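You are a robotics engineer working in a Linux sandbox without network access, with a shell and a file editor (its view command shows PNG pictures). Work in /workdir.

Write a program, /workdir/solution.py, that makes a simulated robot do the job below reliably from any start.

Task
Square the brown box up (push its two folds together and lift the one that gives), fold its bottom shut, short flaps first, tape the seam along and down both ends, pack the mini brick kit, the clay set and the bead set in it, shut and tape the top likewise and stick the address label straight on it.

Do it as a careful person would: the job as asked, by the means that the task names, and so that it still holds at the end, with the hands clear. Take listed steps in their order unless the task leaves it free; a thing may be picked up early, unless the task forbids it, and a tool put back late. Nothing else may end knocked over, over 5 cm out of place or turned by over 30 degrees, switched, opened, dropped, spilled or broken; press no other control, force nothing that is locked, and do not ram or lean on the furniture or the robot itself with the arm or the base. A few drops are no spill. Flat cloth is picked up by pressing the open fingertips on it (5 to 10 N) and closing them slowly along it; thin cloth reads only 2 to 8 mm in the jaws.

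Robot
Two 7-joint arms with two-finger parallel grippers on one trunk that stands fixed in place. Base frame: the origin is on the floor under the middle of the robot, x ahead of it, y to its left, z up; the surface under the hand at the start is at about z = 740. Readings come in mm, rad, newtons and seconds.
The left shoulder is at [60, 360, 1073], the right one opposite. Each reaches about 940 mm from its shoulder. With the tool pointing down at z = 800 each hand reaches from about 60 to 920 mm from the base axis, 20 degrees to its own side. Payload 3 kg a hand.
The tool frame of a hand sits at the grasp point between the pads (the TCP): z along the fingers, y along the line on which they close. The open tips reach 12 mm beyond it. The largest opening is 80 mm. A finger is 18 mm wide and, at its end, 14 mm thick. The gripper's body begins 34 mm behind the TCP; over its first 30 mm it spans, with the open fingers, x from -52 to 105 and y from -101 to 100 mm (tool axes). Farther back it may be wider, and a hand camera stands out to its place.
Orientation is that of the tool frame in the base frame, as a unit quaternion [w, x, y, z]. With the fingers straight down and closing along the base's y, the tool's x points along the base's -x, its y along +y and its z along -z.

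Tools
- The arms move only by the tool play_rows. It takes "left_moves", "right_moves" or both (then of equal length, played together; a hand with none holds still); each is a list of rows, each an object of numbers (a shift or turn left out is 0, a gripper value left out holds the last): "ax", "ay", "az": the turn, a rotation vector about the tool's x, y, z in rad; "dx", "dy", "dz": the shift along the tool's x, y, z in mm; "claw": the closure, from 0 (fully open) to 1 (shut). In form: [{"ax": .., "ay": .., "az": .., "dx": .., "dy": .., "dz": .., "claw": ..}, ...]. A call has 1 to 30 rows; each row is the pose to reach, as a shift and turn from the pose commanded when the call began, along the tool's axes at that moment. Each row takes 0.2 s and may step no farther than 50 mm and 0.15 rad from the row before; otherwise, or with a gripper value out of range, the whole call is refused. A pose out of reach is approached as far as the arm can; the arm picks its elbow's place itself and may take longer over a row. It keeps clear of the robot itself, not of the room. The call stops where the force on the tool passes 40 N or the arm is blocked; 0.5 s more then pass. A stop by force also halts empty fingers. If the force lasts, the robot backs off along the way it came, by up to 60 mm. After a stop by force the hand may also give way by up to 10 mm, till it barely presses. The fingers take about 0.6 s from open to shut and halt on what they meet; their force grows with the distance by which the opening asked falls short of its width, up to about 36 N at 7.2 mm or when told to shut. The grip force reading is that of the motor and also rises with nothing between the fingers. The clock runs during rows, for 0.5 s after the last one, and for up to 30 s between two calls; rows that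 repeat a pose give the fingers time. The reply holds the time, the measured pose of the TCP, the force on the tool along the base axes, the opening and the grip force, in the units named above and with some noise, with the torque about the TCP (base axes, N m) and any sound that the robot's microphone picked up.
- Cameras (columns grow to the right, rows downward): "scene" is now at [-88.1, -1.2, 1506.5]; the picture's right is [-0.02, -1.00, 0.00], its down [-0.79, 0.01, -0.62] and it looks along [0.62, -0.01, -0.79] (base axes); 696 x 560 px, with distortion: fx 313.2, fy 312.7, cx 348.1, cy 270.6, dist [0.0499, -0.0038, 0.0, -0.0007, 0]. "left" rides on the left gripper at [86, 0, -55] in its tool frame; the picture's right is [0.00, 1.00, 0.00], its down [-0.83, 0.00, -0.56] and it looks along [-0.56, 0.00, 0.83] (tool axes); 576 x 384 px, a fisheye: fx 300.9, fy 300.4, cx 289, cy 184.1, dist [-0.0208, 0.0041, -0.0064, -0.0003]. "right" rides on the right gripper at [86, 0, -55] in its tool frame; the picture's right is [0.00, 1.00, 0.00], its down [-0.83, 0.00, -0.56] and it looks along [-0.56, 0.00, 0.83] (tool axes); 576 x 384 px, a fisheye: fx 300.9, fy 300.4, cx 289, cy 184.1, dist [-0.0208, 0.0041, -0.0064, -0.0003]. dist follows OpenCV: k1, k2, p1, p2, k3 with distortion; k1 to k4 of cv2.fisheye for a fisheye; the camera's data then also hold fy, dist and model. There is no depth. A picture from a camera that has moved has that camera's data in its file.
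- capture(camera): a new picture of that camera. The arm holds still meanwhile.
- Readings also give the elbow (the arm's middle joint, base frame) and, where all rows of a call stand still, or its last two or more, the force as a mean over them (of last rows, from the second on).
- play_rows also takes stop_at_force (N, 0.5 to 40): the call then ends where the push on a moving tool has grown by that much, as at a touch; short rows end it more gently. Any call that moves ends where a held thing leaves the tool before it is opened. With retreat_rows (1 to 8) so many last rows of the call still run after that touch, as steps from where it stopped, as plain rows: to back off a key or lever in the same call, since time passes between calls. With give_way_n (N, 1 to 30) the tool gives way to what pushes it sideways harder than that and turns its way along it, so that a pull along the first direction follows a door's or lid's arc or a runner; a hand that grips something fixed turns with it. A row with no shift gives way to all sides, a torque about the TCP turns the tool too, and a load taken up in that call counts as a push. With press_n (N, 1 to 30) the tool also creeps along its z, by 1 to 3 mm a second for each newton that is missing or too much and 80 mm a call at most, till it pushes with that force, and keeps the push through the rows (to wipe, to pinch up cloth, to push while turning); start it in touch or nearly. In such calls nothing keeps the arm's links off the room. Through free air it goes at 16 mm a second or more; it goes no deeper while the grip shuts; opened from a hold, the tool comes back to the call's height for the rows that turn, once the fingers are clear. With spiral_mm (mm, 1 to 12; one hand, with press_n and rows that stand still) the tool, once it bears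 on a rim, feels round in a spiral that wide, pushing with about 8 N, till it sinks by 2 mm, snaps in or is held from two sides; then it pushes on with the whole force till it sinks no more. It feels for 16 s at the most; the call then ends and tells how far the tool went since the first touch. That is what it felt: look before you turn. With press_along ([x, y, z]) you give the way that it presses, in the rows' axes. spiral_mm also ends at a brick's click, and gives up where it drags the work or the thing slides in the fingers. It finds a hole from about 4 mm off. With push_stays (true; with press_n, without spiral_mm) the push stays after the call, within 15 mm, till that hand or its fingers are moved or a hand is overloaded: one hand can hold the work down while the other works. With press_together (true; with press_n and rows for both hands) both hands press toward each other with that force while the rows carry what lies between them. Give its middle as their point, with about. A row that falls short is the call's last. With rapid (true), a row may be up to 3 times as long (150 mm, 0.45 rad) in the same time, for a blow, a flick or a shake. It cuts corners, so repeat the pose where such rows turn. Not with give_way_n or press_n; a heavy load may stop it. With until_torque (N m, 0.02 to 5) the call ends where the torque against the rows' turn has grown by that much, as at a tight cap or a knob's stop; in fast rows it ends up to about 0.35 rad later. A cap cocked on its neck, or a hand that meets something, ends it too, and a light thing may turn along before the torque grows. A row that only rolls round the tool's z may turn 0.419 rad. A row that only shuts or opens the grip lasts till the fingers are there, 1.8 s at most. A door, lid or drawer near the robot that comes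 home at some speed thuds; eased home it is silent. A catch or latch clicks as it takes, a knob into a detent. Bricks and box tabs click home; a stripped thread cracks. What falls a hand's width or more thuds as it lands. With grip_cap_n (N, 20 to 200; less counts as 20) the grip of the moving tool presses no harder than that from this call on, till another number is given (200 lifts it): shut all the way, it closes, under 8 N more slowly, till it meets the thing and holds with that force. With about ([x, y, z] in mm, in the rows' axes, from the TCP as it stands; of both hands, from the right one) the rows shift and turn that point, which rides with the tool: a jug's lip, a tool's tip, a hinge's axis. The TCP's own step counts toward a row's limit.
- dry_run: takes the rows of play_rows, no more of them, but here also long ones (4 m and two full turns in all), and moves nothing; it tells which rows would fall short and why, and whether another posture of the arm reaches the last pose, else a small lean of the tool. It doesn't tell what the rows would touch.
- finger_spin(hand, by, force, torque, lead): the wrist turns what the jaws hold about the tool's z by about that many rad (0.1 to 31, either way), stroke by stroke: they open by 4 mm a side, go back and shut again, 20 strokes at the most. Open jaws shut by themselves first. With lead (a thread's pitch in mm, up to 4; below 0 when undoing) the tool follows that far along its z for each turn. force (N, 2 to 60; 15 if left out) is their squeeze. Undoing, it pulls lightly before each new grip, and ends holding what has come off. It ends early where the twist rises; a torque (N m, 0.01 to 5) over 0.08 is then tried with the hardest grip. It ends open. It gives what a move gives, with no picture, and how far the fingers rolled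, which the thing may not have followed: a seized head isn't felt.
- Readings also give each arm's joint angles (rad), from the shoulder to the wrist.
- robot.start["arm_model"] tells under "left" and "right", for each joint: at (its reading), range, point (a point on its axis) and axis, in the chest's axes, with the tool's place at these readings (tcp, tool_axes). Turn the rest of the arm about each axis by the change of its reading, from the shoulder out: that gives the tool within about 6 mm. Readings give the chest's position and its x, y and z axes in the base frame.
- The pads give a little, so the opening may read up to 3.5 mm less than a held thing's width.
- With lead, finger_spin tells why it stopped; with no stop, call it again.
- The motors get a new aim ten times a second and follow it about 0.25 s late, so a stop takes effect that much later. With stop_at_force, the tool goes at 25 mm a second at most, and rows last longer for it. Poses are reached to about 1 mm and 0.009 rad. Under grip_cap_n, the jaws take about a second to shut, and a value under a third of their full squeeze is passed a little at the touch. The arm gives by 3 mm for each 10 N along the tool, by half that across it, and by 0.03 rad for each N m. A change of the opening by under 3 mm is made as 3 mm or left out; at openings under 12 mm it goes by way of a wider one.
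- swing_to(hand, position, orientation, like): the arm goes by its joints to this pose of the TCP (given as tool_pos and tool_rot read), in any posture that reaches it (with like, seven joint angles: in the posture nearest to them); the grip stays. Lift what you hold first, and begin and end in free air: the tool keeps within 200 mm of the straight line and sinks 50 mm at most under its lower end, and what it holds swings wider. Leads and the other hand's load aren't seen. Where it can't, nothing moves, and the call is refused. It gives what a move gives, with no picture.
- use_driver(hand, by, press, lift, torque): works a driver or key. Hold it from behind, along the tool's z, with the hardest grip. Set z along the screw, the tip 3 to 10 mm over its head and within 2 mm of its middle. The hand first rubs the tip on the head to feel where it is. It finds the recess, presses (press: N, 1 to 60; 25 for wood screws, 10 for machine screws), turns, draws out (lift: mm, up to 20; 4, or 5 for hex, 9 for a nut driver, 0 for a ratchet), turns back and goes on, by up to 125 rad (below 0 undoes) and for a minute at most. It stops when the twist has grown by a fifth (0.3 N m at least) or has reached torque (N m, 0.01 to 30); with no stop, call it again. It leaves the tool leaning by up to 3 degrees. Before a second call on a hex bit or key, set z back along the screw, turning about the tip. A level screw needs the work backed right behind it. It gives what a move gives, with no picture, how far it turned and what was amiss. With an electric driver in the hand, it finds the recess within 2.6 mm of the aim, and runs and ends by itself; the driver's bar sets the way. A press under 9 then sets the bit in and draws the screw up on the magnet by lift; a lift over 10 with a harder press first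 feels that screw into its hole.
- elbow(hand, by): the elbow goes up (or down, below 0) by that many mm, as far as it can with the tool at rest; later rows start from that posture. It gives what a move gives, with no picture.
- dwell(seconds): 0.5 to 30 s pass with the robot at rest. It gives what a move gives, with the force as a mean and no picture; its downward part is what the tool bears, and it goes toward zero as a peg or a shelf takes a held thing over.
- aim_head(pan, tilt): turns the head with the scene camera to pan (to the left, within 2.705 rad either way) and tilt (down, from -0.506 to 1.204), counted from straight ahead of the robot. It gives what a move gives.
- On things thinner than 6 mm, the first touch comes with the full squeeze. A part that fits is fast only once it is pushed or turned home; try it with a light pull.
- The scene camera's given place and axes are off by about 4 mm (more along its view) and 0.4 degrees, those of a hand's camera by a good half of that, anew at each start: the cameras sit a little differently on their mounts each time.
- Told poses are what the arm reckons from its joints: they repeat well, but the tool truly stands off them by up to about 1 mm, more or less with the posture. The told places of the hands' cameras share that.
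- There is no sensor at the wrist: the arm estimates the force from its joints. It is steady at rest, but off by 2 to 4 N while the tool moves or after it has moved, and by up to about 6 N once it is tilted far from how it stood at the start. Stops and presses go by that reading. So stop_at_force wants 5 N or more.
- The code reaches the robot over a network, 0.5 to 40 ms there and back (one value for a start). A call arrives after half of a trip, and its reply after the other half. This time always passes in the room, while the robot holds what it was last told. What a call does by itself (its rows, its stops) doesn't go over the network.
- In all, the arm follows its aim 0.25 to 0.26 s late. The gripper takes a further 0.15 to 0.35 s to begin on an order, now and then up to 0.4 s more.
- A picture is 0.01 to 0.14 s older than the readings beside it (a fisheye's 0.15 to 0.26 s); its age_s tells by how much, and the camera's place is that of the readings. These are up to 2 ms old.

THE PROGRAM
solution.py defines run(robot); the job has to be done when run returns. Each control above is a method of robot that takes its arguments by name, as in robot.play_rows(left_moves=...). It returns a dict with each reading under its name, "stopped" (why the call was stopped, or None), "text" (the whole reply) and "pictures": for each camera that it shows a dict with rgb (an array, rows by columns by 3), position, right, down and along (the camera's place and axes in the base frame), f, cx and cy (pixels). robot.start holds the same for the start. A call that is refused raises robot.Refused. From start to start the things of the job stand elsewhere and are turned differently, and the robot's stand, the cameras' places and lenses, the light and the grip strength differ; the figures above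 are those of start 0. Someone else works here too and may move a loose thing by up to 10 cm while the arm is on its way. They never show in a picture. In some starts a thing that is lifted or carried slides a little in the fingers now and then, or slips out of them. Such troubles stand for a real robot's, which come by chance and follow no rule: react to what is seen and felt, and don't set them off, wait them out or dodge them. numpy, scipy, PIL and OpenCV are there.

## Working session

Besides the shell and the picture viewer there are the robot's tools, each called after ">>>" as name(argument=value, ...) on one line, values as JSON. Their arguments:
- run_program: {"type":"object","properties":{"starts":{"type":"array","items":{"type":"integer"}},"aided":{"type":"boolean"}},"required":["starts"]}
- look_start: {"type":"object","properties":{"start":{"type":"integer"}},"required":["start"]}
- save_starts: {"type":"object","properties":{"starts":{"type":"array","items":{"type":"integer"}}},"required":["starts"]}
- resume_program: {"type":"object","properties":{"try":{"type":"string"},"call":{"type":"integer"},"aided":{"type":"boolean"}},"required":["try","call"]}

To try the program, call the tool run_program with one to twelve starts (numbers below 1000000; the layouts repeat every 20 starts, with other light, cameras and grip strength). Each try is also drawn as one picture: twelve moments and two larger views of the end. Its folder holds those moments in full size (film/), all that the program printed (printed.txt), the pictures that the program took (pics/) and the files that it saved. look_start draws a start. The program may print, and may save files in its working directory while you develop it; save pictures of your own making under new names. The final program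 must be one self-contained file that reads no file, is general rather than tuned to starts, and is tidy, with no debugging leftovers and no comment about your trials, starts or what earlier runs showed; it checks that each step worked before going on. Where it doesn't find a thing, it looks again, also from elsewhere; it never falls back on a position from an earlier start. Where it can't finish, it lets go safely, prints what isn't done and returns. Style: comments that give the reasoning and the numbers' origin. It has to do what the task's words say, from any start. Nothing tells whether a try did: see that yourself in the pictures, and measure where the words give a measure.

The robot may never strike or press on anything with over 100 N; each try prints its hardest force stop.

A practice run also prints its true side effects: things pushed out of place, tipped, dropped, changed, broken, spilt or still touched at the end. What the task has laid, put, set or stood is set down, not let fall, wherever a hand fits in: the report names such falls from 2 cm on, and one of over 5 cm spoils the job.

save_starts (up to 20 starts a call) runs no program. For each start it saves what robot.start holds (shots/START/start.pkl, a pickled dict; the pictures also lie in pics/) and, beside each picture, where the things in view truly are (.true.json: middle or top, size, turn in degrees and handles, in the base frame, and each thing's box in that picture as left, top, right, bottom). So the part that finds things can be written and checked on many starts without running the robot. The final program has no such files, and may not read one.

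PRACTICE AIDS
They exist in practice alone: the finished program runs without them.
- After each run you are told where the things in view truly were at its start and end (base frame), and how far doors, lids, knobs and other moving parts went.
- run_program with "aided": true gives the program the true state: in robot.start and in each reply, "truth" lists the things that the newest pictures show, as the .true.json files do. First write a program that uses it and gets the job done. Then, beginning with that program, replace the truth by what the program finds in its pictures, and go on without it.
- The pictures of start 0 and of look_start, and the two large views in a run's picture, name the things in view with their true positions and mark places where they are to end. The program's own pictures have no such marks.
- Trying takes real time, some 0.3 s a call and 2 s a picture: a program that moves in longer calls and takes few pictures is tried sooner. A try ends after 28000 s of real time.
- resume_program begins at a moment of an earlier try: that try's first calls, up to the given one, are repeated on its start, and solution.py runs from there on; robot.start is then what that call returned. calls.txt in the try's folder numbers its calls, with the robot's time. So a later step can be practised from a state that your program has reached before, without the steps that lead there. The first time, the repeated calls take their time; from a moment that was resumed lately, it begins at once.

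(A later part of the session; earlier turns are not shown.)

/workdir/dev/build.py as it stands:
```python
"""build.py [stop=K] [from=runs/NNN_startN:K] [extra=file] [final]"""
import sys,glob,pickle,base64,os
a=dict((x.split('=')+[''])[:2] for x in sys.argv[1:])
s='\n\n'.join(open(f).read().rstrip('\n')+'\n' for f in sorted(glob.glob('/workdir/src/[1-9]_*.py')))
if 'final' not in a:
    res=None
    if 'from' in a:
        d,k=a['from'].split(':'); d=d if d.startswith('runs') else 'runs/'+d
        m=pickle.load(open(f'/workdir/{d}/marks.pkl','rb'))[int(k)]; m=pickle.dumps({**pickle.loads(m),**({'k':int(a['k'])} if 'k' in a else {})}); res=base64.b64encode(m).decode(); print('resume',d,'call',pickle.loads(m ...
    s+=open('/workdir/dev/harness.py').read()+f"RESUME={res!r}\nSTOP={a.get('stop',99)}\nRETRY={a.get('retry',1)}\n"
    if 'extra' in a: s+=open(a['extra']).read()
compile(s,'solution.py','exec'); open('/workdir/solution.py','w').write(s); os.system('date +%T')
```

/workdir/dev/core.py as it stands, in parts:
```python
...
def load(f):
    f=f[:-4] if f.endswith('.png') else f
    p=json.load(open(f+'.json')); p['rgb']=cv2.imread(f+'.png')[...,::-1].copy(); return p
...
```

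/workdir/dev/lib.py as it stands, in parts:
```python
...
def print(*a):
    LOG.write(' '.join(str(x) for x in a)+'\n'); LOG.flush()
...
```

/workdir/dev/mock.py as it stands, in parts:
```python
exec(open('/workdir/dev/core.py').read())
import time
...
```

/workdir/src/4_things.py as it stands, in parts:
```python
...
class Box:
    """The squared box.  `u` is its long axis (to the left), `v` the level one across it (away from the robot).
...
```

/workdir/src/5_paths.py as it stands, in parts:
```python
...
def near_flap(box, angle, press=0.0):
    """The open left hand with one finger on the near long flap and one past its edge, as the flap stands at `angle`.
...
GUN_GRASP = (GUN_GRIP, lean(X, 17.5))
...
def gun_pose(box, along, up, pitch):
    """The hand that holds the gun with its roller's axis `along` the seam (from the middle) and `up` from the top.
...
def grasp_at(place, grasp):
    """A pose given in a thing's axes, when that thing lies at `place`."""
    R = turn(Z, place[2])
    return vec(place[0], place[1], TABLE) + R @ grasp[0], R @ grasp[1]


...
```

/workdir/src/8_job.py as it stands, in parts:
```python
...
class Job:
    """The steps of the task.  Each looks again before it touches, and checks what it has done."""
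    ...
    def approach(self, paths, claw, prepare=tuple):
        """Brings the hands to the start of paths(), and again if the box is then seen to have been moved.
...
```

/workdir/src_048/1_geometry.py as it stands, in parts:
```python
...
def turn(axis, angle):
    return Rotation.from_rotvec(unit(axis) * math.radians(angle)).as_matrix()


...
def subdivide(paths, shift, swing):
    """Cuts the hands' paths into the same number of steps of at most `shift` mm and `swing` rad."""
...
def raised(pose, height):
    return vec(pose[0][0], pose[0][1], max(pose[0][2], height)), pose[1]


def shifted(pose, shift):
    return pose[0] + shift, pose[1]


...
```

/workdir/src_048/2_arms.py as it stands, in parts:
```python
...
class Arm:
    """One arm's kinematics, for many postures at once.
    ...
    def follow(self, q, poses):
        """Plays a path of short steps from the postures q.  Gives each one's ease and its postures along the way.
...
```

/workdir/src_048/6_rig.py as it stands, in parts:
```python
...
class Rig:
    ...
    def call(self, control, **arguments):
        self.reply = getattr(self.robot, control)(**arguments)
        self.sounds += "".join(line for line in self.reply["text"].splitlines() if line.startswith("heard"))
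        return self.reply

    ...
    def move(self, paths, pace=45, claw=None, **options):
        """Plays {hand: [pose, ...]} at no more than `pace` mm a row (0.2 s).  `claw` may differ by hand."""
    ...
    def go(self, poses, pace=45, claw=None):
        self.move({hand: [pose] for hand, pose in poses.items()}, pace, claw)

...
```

```bash
cd /workdir; cat > dev/x7.py <<'E'
def start_tape(self):
    rig=self.rig; take=rig.aim["right"]; box=self.box
    def level(up):
        p,R=gun_pose(box,230,0,-15); p=p+box.v*90; p[2]=up
        return p, turn(box.u,-4)@R
    try:
        a=shifted(take,Z*45); b=level(885)
        rig.move({"right":[a,b]},30)
        for k in range(3):
            for z in (950,1020,1090,1160,1090,1020,950,885): rig.go({"right":level(z)},35)
    except Stopped: rig.call("dwell",seconds=1)
Job.start_tape=start_tape
E
python dev/build.py from=048_start58:8 stop=9 retry=0 extra=dev/x7.py; python - <<'E'
exec(open('/workdir/dev/core.py').read())
import pickle
s=pickle.load(open('/workdir/shots/58/start.pkl','rb')); arm=Arm(s,'right')
box=Box((396,-174,70),180)
p,R=gun_pose(box,230,0,-15); p=p+box.v*90; p[2]=885; print(p,(turn(box.u,-4)@R)[:,2])
take=grasp_at((463,-612,25),GUN_GRASP)
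q=np.array([[-0.3,-0.1,-0.4,2.6,0.4,0.6,-1.5]])
for k in range(20): q=arm.approach(q,take)[0]
print(q)
path=subdivide({'r':[take,shifted(take,Z*45),(p,turn(box.u,-4)@R),(p+Z*275,turn(box.u,-4)@R)]},30,.14)['r']
e,t=arm.follow(q,path); print(e,t[::3,0].round(2), arm.low,arm.high)
E
```

```text
04:28:54
resume runs/048_start58 call 160
[ 337.3 -598.3  885. ] [-0.8  0.6  0. ]
[[-0.4  0.4 -0.2  2.4  1.2  0.4 -2.2]]
[0.3] [[-0.4  0.4 -0.2  2.4  1.2  0.4 -2.2]
 [-0.3  0.3 -0.3  2.5  0.8  0.6 -1.9]
 [-0.4  0.3 -0.4  2.3  0.5  1.1 -1.8]
 [-0.4  0.5 -0.4  2.   0.3  1.5 -1.8]
 [-0.4  0.7 -0.3  1.9  0.2  1.9 -1.9]
 [-0.4  0.8 -0.3  1.7  0.   2.2 -2. ]
 [-0.4  0.7 -0.3  1.8 -0.   2.3 -2. ]
 [-0.4  0.5 -0.3  1.8 -0.1  2.5 -2. ]
 [-0.4  0.4 -0.3  1.7 -0.1  2.6 -2. ]] [-2.9 -1.7 -2.9  0.1 -2.9 -0.6 -3.6] [2.9 1.7 2.9 3.  2.9 3.1 2.1]
```

>>> resume_program(try="runs/048_start58", call=160, aided=true)

```text
start 58: the program ran to its end; ended at 230 s after 25 calls; force stops 0; side effects: order box back bottom is still touched; order box front bottom is still touched; order gun is still touched; picture: runs/051_start58/film.png
truly, at the start (base frame, mm): brown box middle [394.0, -231.0, 742.0], turned -86.0 degrees; mini brick kit middle [315.0, 156.0, 760.0], turned -86.0 degrees; brown box inside top [349.0, -234.0, 828.0], turned -86.0 degrees; clay set middle [414.0, 227.0, 760.0], turned 109.0 degrees; bead set middle [642.0, -90.0, 757.0], turned 178.0 degrees; address label middle [437.0, 12.0, 815.0], turned -104.0 degrees; brown box back top flap middle [499.0, -394.0, 752.0], turned to 0.0 degrees (shut 90.0, open 0.0); label feeder middle [463.0, 6.0, 777.0], turned -104.0 degrees; brown box back wall middle [405.0, -400.0, 752.0], turned to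 178.0 degrees (shut 90.0, open 0.0); brown box front top flap middle [487.0, -224.0, 742.0], turned to 0.0 degrees (shut 90.0, open 0.0); brown box left top flap middle [481.0, -190.0, 749.0], turned to 0.0 degrees (shut 90.0, open 0.0); brown box left wall middle [391.0, -196.0, 749.0], turned to 2.0 degrees (shut 90.0, open 0.0); red tape gun middle [463.0, -612.0, 769.0], turned 25.0 degrees; brown box back bottom flap middle [312.0, -406.0, 752.0], turned to 0.0 degrees (shut 90.0, open 0.0); brown box front bottom flap middle [300.0, -237.0, 742.0], turned to 0.0 degrees (shut 90.0, open 0.0); brown box left bottom flap middle [302.0, -202.0, 749.0], turned to 0.0 degrees (shut 90.0, open 0.0)
truly, at the end (base frame, mm): brown box middle [316.0, -144.0, 876.0], turned -110.0 degrees; mini brick kit middle [315.0, 156.0, 760.0], turned -86.0 degrees; clay set middle [414.0, 227.0, 760.0], turned 109.0 degrees; bead set middle [642.0, -90.0, 757.0], turned 178.0 degrees; brown box right bottom flap middle [370.0, -251.0, 920.0], turned to 93.5 degrees (shut 90.0, open 0.0); red tape gun middle [342.0, -566.0, 890.0], turned 63.0 degrees; brown box front bottom flap middle [357.0, -159.0, 927.0], turned to 90.4 degrees (shut 90.0, open 0.0); brown box back bottom flap middle [437.0, -194.0, 927.0], turned to 90.4 degrees (shut 90.0, open 0.0); brown box back wall middle [477.0, -209.0, 876.0], turned to 91.8 degrees (shut 90.0, open 0.0); brown box left bottom flap middle [423.0, -102.0, 919.0], turned to 95.0 degrees (shut 90.0, open 0.0); brown box right top flap middle [354.0, -290.0, 786.0], turned to -0.0 degrees (shut 90.0, open 0.0); brown box front top flap middle [316.0, -143.0, 783.0], turned to -0.3 degrees (shut 90.0, open 0.0)
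truly, parts that move: brown box back top flap turns from 90 (shut) to 0 (open) degrees: 0 at the start, 0 to 6.2 on the way, 6.2 at the end; brown box back wall turns from 90 (shut) to 0 (open) degrees: 178 at the start, 91.8 to 178 on the way, 91.8 at the end; brown box front top flap turns from 90 (shut) to 0 (open) degrees: 0 at the start, -0.3 to 0 on the way, -0.3 at the end; brown box left top flap turns from 90 (shut) to 0 (open) degrees: 0 at the start, 0 to 0 on the way, 0 at the end; brown box left wall turns from 90 (shut) to 0 (open) degrees: 2 at the start, 2 to 2 on the way, 2 at the end; brown box back bottom flap turns from 90 (shut) to 0 (open) degrees: 0 at the start, 0 to 90.4 on the way, 90.4 at the end; brown box front bottom flap turns from 90 (shut) to 0 (open) degrees: 0 at the start, 0 to 90.4 on the way, 90.4 at the end; brown box left bottom flap turns from 90 (shut) to 0 (open) degrees: 0 at the start, 0 to 95 on the way, 95 at the end
```

```bash
cd /workdir; cat runs/051_start58/log.txt | sed 's/box\[.*//; s/L\[[^R]*R\[/R[/' | cut -c1-330
```

```text
== 8 start_tape (call 160, 203s)
  #161 207s start_tape R[ 334 -598  885] F[ 0 -1 -5] w22.1 gun@[-44  17  14] y71 t86 g21 
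  #162 208s start_tape R[ 334 -597  950] F[-1  0 -5] w22.1 gun@[-44  17  14] y71 t86 g21 
  #163 209s start_tape R[ 334 -597 1020] F[-1  0 -5] w22.1 gun@[-44  18  14] y71 t86 g21 
  #164 210s start_tape R[ 333 -596 1090] F[-1 -1 -7] w22.1 gun@[-44  18  14] y71 t86 g21 
  #165 211s start_tape R[ 333 -597 1160] F[ 0 -1 -6] w22.1 gun@[-44  17  13] y71 t86 g21 
  #166 212s start_tape R[ 334 -597 1090] F[ 0  0 -4] w22.1 T[-0.4 -0.1  0.2] gun@[-44  17  14] y71 t86 g21 
  #167 213s start_tape R[ 334 -597 1020] F[ 0  0 -4] w22.1 gun@[-45  17  14] y71 t86 g21 
  #168 214s start_tape R[ 334 -597  950] F[-2  0 -3] w22.1 gun@[-44  17  14] y71 t86 g21 
  #169 215s start_tape R[ 334 -596  885] F[ 0  1 -4] w22.1 gun@[-44  17  14] y71 t86 g21 
  #170 216s start_tape R[ 334 -597  950] F[ 0  0 -6] w22.1 gun@[-43  18  14] y71 t86 g21 
  #171 216s start_tape R[ 334 -597 1020] F[-1 -1 -6] w22.1 gun@[-43  18  14] y71 t86 g21 
  #172 217s start_tape R[ 334 -597 1089] F[-1  0 -7] w22.1 gun@[-44  18  14] y71 t86 g21 
  #173 218s start_tape R[ 333 -597 1160] F[ 0  0 -6] w22.1 gun@[-44  18  14] y71 t86 g21 
  #174 219s start_tape R[ 334 -596 1091] F[-1  0 -5] w22.1 gun@[-44  17  14] y72 t86 g21 
  #175 220s start_tape R[ 334 -597 1020] F[ 0 -1 -3] w22.1 T[-0.4 -0.1 -0.1] gun@[-44  18  13] y72 t86 g21 
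  #176 221s start_tape R[ 334 -597  949] F[ 0  0 -4] w22.1 T[-0.4 -0.2  0.1] gun@[-44  17  14] y71 t86 g21 
  #177 222s start_tape R[ 334 -597  885] F[-2  0 -4] w22.1 gun@[-44  17  14] y72 t86 g21 
  #178 223s start_tape R[ 334 -597  950] F[-1 -1 -5] w22.1 gun@[-44  18  14] y72 t86 g21 
  #179 224s start_tape R[ 333 -596 1021] F[-1 -1 -6] w22.1 gun@[-44  17  14] y72 t86 g21 
  #180 225s start_tape R[ 334 -597 1090] F[-1  0 -5] w22.1 gun@[-44  18  14] y72 t86 g21 
  #181 226s start_tape R[ 334 -597 1160] F[ 0  0 -6] w22.1 gun@[-44  17  14] y72 t86 g21 
  #182 227s start_tape R[ 333 -597 1090] F[-2  0 -5] w22.1 gun@[-44  18  14] y72 t86 g21 
  #183 228s start_tape R[ 333 -597 1020] F[-2  2 -5] w22.1 gun@[-44  17  14] y71 t86 g21 
  #184 229s start_tape R[ 334 -597  950] F[-1 -1 -4] w33.8 gun@[-31  -7  13] y63 t88 g18 
  #185 230s start_tape R[ 334 -597  885] F[-1  0 -4] w31.1 gun@[-30  -3  12] y63 t88 g21 
   cpu 0.1
== end (call 185, 230s)
```

```bash
cd /workdir; cat > dev/x7.py <<'E'
def level(box,up):
    p,R=gun_pose(box,230,0,-15); p=p+box.v*90; p[2]=up
    return p, turn(box.u,-4)@R
def gun_way(box,place):
    take=grasp_at(place,GUN_GRASP)
    return [take,shifted(take,Z*45),level(box,885)]
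def taping(box,gun,lead=()):
    w=gun_way(box,gun)+[level(box,1160)]
    return {"left":[near_flap(box,90)]*5,"right":[raised(w[0],1100)]+w}
def start_tape(self):
    rig=self.rig
    try:
        for k in range(5):
            for z in (1020,1160,1020,885): rig.go({"right":level(self.box,z)},30)
    except Stopped: rig.call("dwell",seconds=1)
Job.start_tape=start_tape
E
python dev/build.py from=049_start24:7 stop=9 retry=0 extra=dev/x7.py; for s in 20 27 34; do grep "== 7" runs/049_start$s/log.txt | head -1; done
```

```text
04:32:11
resume runs/049_start24 call 136
== 7 fetch_gun (call 136, 165s)
== 7 fetch_gun (call 135, 163s)
== 7 fetch_gun (call 135, 165s)
```

>>> resume_program(try="runs/049_start24", call=136, aided=true)

```text
start 24: the program ran to its end; ended at 205 s after 29 calls; force stops 0; side effects: order box back bottom is still touched; order box front bottom is still touched; order gun is still touched; picture: runs/052_start24/film.png
truly, at the start (base frame, mm): brown box middle [492.0, -159.0, 742.0], turned -87.0 degrees; mini brick kit middle [485.0, 158.0, 760.0], turned -93.0 degrees; brown box inside top [448.0, -161.0, 828.0], turned -87.0 degrees; clay set middle [589.0, 257.0, 760.0], turned 79.0 degrees; bead set middle [775.0, -167.0, 757.0], turned -148.0 degrees; address label middle [647.0, 70.0, 815.0], turned -76.0 degrees; brown box back top flap middle [594.0, -324.0, 752.0], turned to 0.0 degrees (shut 90.0, open 0.0); label feeder middle [672.0, 76.0, 777.0], turned -76.0 degrees; brown box back wall middle [500.0, -329.0, 752.0], turned to 178.0 degrees (shut 90.0, open 0.0); brown box front top flap middle [586.0, -155.0, 742.0], turned to 0.0 degrees (shut 90.0, open 0.0); brown box left top flap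 middle [580.0, -120.0, 749.0], turned to 0.0 degrees (shut 90.0, open 0.0); brown box left wall middle [490.0, -124.0, 749.0], turned to 2.0 degrees (shut 90.0, open 0.0); brown box back bottom flap middle [407.0, -334.0, 752.0], turned to 0.0 degrees (shut 90.0, open 0.0); brown box front bottom flap middle [398.0, -164.0, 742.0], turned to 0.0 degrees (shut 90.0, open 0.0); brown box left bottom flap middle [401.0, -129.0, 749.0], turned to 0.0 degrees (shut 90.0, open 0.0); red tape gun middle [679.0, -551.0, 769.0], turned 14.0 degrees
truly, at the end (base frame, mm): brown box middle [383.0, -154.0, 876.0], turned -110.0 degrees; mini brick kit middle [485.0, 158.0, 760.0], turned -93.0 degrees; clay set middle [589.0, 257.0, 760.0], turned 79.0 degrees; bead set middle [775.0, -167.0, 757.0], turned -148.0 degrees; address label middle [647.0, 70.0, 815.0], turned -76.0 degrees; brown box right bottom flap middle [438.0, -260.0, 919.0], turned to 95.3 degrees (shut 90.0, open 0.0); brown box front bottom flap middle [424.0, -169.0, 927.0], turned to 90.4 degrees (shut 90.0, open 0.0); red tape gun middle [417.0, -578.0, 912.0], turned 72.0 degrees; brown box back bottom flap middle [504.0, -202.0, 926.0], turned to 90.5 degrees (shut 90.0, open 0.0); brown box right wall middle [423.0, -300.0, 876.0], turned to 88.5 degrees (shut 90.0, open 0.0); brown box back wall middle [545.0, -217.0, 876.0], turned to 91.5 degrees (shut 90.0, open 0.0); brown box left bottom flap middle [490.0, -111.0, 921.0], turned to 93.1 degrees (shut 90.0, open 0.0); brown box right top flap middle [422.0, -300.0, 786.0], turned to -0.0 degrees (shut 90.0, open 0.0); brown box left wall middle [506.0, -71.0, 876.0], turned to 88.5 degrees (shut 90.0, open 0.0); brown box front top flap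 middle [382.0, -154.0, 783.0], turned to -1.2 degrees (shut 90.0, open 0.0); brown box back top flap middle [540.0, -215.0, 782.0], turned to 6.8 degrees (shut 90.0, open 0.0)
truly, parts that move: brown box back top flap turns from 90 (shut) to 0 (open) degrees: 0 at the start, 0 to 6.9 on the way, 6.8 at the end; brown box back wall turns from 90 (shut) to 0 (open) degrees: 178 at the start, 45.3 to 178 on the way, 91.5 at the end; brown box front top flap turns from 90 (shut) to 0 (open) degrees: 0 at the start, -1.4 to 0.9 on the way, -1.2 at the end; brown box left top flap turns from 90 (shut) to 0 (open) degrees: 0 at the start, 0 to 0 on the way, -0 at the end; brown box left wall turns from 90 (shut) to 0 (open) degrees: 2 at the start, 2 to 134.7 on the way, 88.5 at the end; brown box back bottom flap turns from 90 (shut) to 0 (open) degrees: 0 at the start, 0 to 90.5 on the way, 90.5 at the end; brown box front bottom flap turns from 90 (shut) to 0 (open) degrees: 0 at the start, 0 to 90.4 on the way, 90.4 at the end; brown box left bottom flap turns from 90 (shut) to 0 (open) degrees: 0 at the start, 0 to 164.1 on the way, 93.1 at the end
```

```bash
cd /workdir; cat runs/052_start24/log.txt | sed 's/box\[.*//; s/L\[[^R]*R\[/R[/; s/T\[[^]]*\]//' | cut -c1-200 | tail -24;  python dev/build.py from=049_start20:7 stop=9 retry=0 extra=dev/x7.py
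```

```text
   cpu 0.2
== 8 start_tape (call 145, 174s)
  #146 176s start_tape R[ 407 -613 1021] F[-2  0 -4] w21.9 gun@[-39  17  13] y71 t86 g36 
  #147 177s start_tape R[ 407 -613 1159] F[-2  1 -4] w21.9 gun@[-40  17  12] y71 t86 g36 
  #148 179s start_tape R[ 407 -613 1020] F[-2  0 -3] w21.9  gun@[-39  17  12] y72 t86 g36 
  #149 180s start_tape R[ 407 -612  886] F[-1  0 -2] w21.9  gun@[-39  18  12] y72 t86 g36 
  #150 182s start_tape R[ 406 -613 1020] F[-1  0 -3] w21.9  gun@[-39  18  13] y71 t86 g36 
  #151 184s start_tape R[ 407 -613 1160] F[-2  0 -4] w21.9 gun@[-39  17  12] y72 t86 g36 
  #152 185s start_tape R[ 407 -612 1020] F[-2  0 -2] w21.9  gun@[-39  17  13] y72 t86 g36 
  #153 187s start_tape R[ 407 -613  885] F[-2  1 -2] w21.9  gun@[-39  17  13] y72 t86 g36 
  #154 188s start_tape R[ 407 -613 1021] F[-2  0 -4] w21.9 gun@[-39  17  12] y71 t86 g36 
  #155 190s start_tape R[ 407 -613 1160] F[-3  0 -3] w21.9  gun@[-39  17  13] y71 t86 g36 
  #156 191s start_tape R[ 407 -612 1020] F[-2  0 -2] w21.9 gun@[-39  17  13] y72 t86 g36 
  #157 193s start_tape R[ 407 -612  885] F[-3  0 -3] w21.9  gun@[-39  18  13] y72 t86 g36 
  #158 194s start_tape R[ 407 -613 1020] F[-2  0 -4] w21.9  gun@[-39  18  12] y71 t86 g36 
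  #159 196s start_tape R[ 407 -613 1160] F[-3  0 -3] w21.9  gun@[-39  17  12] y71 t86 g36 
  #160 197s start_tape R[ 407 -613 1021] F[-2  0 -3] w21.9 gun@[-39  18  12] y72 t86 g36 
  #161 199s start_tape R[ 408 -612  885] F[-2 -1 -2] w21.9  gun@[-39  17  13] y72 t86 g36 
  #162 200s start_tape R[ 406 -613 1020] F[-2  0 -3] w21.9 gun@[-39  17  12] y71 t86 g36 
  #163 202s start_tape R[ 407 -613 1160] F[-4  0 -3] w21.9  gun@[-39  17  13] y71 t86 g36 
  #164 204s start_tape R[ 407 -612 1020] F[-2  0 -2] w21.9  gun@[-39  17  13] y72 t86 g37 
  #165 205s start_tape R[ 406 -612  885] F[-2  0 -2] w21.9 gun@[-40  17  12] y72 t86 g36 
   cpu 0.1
== end (call 165, 205s)
04:40:53
resume runs/049_start20 call 136
```

>>> resume_program(try="runs/049_start20", call=136, aided=true)

```text
start 20: the program ran to its end; ended at 212 s after 29 calls; force stops 0; side effects: order box back bottom is still touched; order box front bottom is still touched; order gun is still touched; picture: runs/053_start20/film.png
truly, at the start (base frame, mm): brown box middle [470.0, -155.0, 742.0], turned -90.0 degrees; mini brick kit middle [347.0, 144.0, 760.0], turned 100.0 degrees; brown box inside top [425.0, -155.0, 828.0], turned -90.0 degrees; clay set middle [611.0, 2.0, 760.0], turned -175.0 degrees; bead set middle [677.0, -171.0, 757.0], turned 130.0 degrees; address label middle [570.0, 120.0, 815.0], turned -90.0 degrees; label feeder middle [596.0, 120.0, 777.0], turned -90.0 degrees; brown box back top flap middle [564.0, -325.0, 752.0], turned to 0.0 degrees (shut 90.0, open 0.0); brown box back wall middle [470.0, -325.0, 752.0], turned to 178.0 degrees (shut 90.0, open 0.0); brown box front top flap middle [564.0, -155.0, 742.0], turned to 0.0 degrees (shut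 90.0, open 0.0); brown box back bottom flap middle [376.0, -325.0, 752.0], turned to 0.0 degrees (shut 90.0, open 0.0); brown box left top flap middle [560.0, -120.0, 749.0], turned to 0.0 degrees (shut 90.0, open 0.0); brown box left wall middle [470.0, -120.0, 749.0], turned to 2.0 degrees (shut 90.0, open 0.0); brown box front bottom flap middle [376.0, -155.0, 742.0], turned to 0.0 degrees (shut 90.0, open 0.0); brown box left bottom flap middle [380.0, -120.0, 749.0], turned to 0.0 degrees (shut 90.0, open 0.0); box leaflet middle [869.0, -260.0, 873.0], turned -90.0 degrees
truly, at the end (base frame, mm): brown box middle [360.0, -151.0, 876.0], turned -110.0 degrees; mini brick kit middle [347.0, 144.0, 760.0], turned 100.0 degrees; clay set middle [611.0, 2.0, 760.0], turned -175.0 degrees; bead set middle [677.0, -171.0, 757.0], turned 130.0 degrees; address label middle [570.0, 120.0, 815.0], turned -90.0 degrees; brown box right bottom flap middle [416.0, -257.0, 919.0], turned to 95.3 degrees (shut 90.0, open 0.0); brown box front bottom flap middle [401.0, -165.0, 927.0], turned to 90.4 degrees (shut 90.0, open 0.0); brown box back bottom flap middle [482.0, -199.0, 926.0], turned to 90.4 degrees (shut 90.0, open 0.0); red tape gun middle [399.0, -569.0, 912.0], turned 72.0 degrees; brown box right wall middle [401.0, -297.0, 876.0], turned to 88.3 degrees (shut 90.0, open 0.0); brown box back wall middle [522.0, -214.0, 876.0], turned to 91.7 degrees (shut 90.0, open 0.0); brown box left bottom flap middle [467.0, -108.0, 921.0], turned to 92.8 degrees (shut 90.0, open 0.0); brown box right top flap middle [400.0, -297.0, 786.0], turned to -0.0 degrees (shut 90.0, open 0.0); brown box left wall middle [482.0, -67.0, 876.0], turned to 88.3 degrees (shut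 90.0, open 0.0); brown box front top flap middle [360.0, -151.0, 783.0], turned to -0.8 degrees (shut 90.0, open 0.0); brown box back top flap middle [517.0, -212.0, 782.0], turned to 6.6 degrees (shut 90.0, open 0.0)
truly, parts that move: brown box back top flap turns from 90 (shut) to 0 (open) degrees: 0 at the start, 0 to 6.8 on the way, 6.6 at the end; brown box back wall turns from 90 (shut) to 0 (open) degrees: 178 at the start, 45.6 to 178 on the way, 91.7 at the end; brown box front top flap turns from 90 (shut) to 0 (open) degrees: 0 at the start, -0.9 to 0.2 on the way, -0.8 at the end; brown box back bottom flap turns from 90 (shut) to 0 (open) degrees: 0 at the start, 0 to 90.5 on the way, 90.4 at the end; brown box left top flap turns from 90 (shut) to 0 (open) degrees: 0 at the start, 0 to 0 on the way, -0 at the end; brown box left wall turns from 90 (shut) to 0 (open) degrees: 2 at the start, 2 to 134.4 on the way, 88.3 at the end; brown box front bottom flap turns from 90 (shut) to 0 (open) degrees: 0 at the start, 0 to 90.4 on the way, 90.4 at the end; brown box left bottom flap turns from 90 (shut) to 0 (open) degrees: 0 at the start, 0 to 163.4 on the way, 92.8 at the end
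```

```bash
cd /workdir; cat runs/053_start20/log.txt | sed 's/box\[.*//; s/L\[[^R]*R\[/R[/; s/T\[[^]]*\]//' | cut -c1-200 | tail -24
```

```text
   cpu 0.3
== 8 start_tape (call 145, 180s)
  #146 182s start_tape R[ 388 -605 1020] F[ 4  2 -6] w22.0 gun@[-41  18  13] y72 t86 g22 
  #147 184s start_tape R[ 388 -606 1160] F[ 4  2 -5] w22.0 gun@[-41  17  13] y72 t86 g22 
  #148 186s start_tape R[ 388 -605 1020] F[ 2  2 -6] w22.0 gun@[-42  18  13] y72 t86 g22 
  #149 187s start_tape R[ 388 -605  885] F[ 2  3 -5] w22.0 gun@[-41  17  12] y72 t86 g22 
  #150 189s start_tape R[ 388 -605 1021] F[ 3  1 -6] w22.0 gun@[-41  18  13] y72 t86 g22 
  #151 191s start_tape R[ 388 -605 1160] F[ 4  1 -4] w22.0 gun@[-41  17  13] y72 t86 g22 
  #152 192s start_tape R[ 389 -605 1020] F[ 3  2 -5] w22.0  gun@[-41  18  13] y72 t86 g22 
  #153 194s start_tape R[ 388 -605  884] F[ 3  2 -5] w22.0 gun@[-41  17  13] y72 t86 g23 
  #154 195s start_tape R[ 388 -605 1021] F[ 4  1 -6] w22.0 gun@[-41  17  13] y72 t86 g22 
  #155 197s start_tape R[ 388 -605 1161] F[ 3  2 -6] w22.0 gun@[-41  17  13] y72 t86 g23 
  #156 198s start_tape R[ 389 -605 1020] F[ 3  1 -5] w22.0 gun@[-41  18  13] y72 t86 g22 
  #157 200s start_tape R[ 388 -605  885] F[ 2  3 -6] w22.0 gun@[-41  17  13] y72 t86 g22 
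  #158 201s start_tape R[ 388 -605 1020] F[ 3  2 -6] w22.0 gun@[-42  17  13] y72 t86 g22 
  #159 203s start_tape R[ 388 -605 1160] F[ 3  1 -6] w22.0 gun@[-41  18  13] y72 t86 g22 
  #160 205s start_tape R[ 388 -604 1020] F[ 3  2 -6] w22.0 gun@[-41  17  13] y72 t86 g23 
  #161 206s start_tape R[ 388 -605  885] F[ 3  2 -5] w22.0 gun@[-41  17  13] y72 t86 g22 
  #162 208s start_tape R[ 388 -604 1021] F[ 4  2 -5] w22.0 gun@[-41  18  13] y72 t86 g22 
  #163 209s start_tape R[ 388 -605 1160] F[ 3  2 -6] w22.0 gun@[-42  17  13] y72 t86 g22 
  #164 211s start_tape R[ 388 -605 1020] F[ 3  1 -6] w22.0 gun@[-41  18  13] y72 t86 g22 
  #165 212s start_tape R[ 388 -605  884] F[ 2  2 -6] w22.0 gun@[-41  17  13] y72 t86 g22 
   cpu 0.1
== end (call 165, 212s)
```

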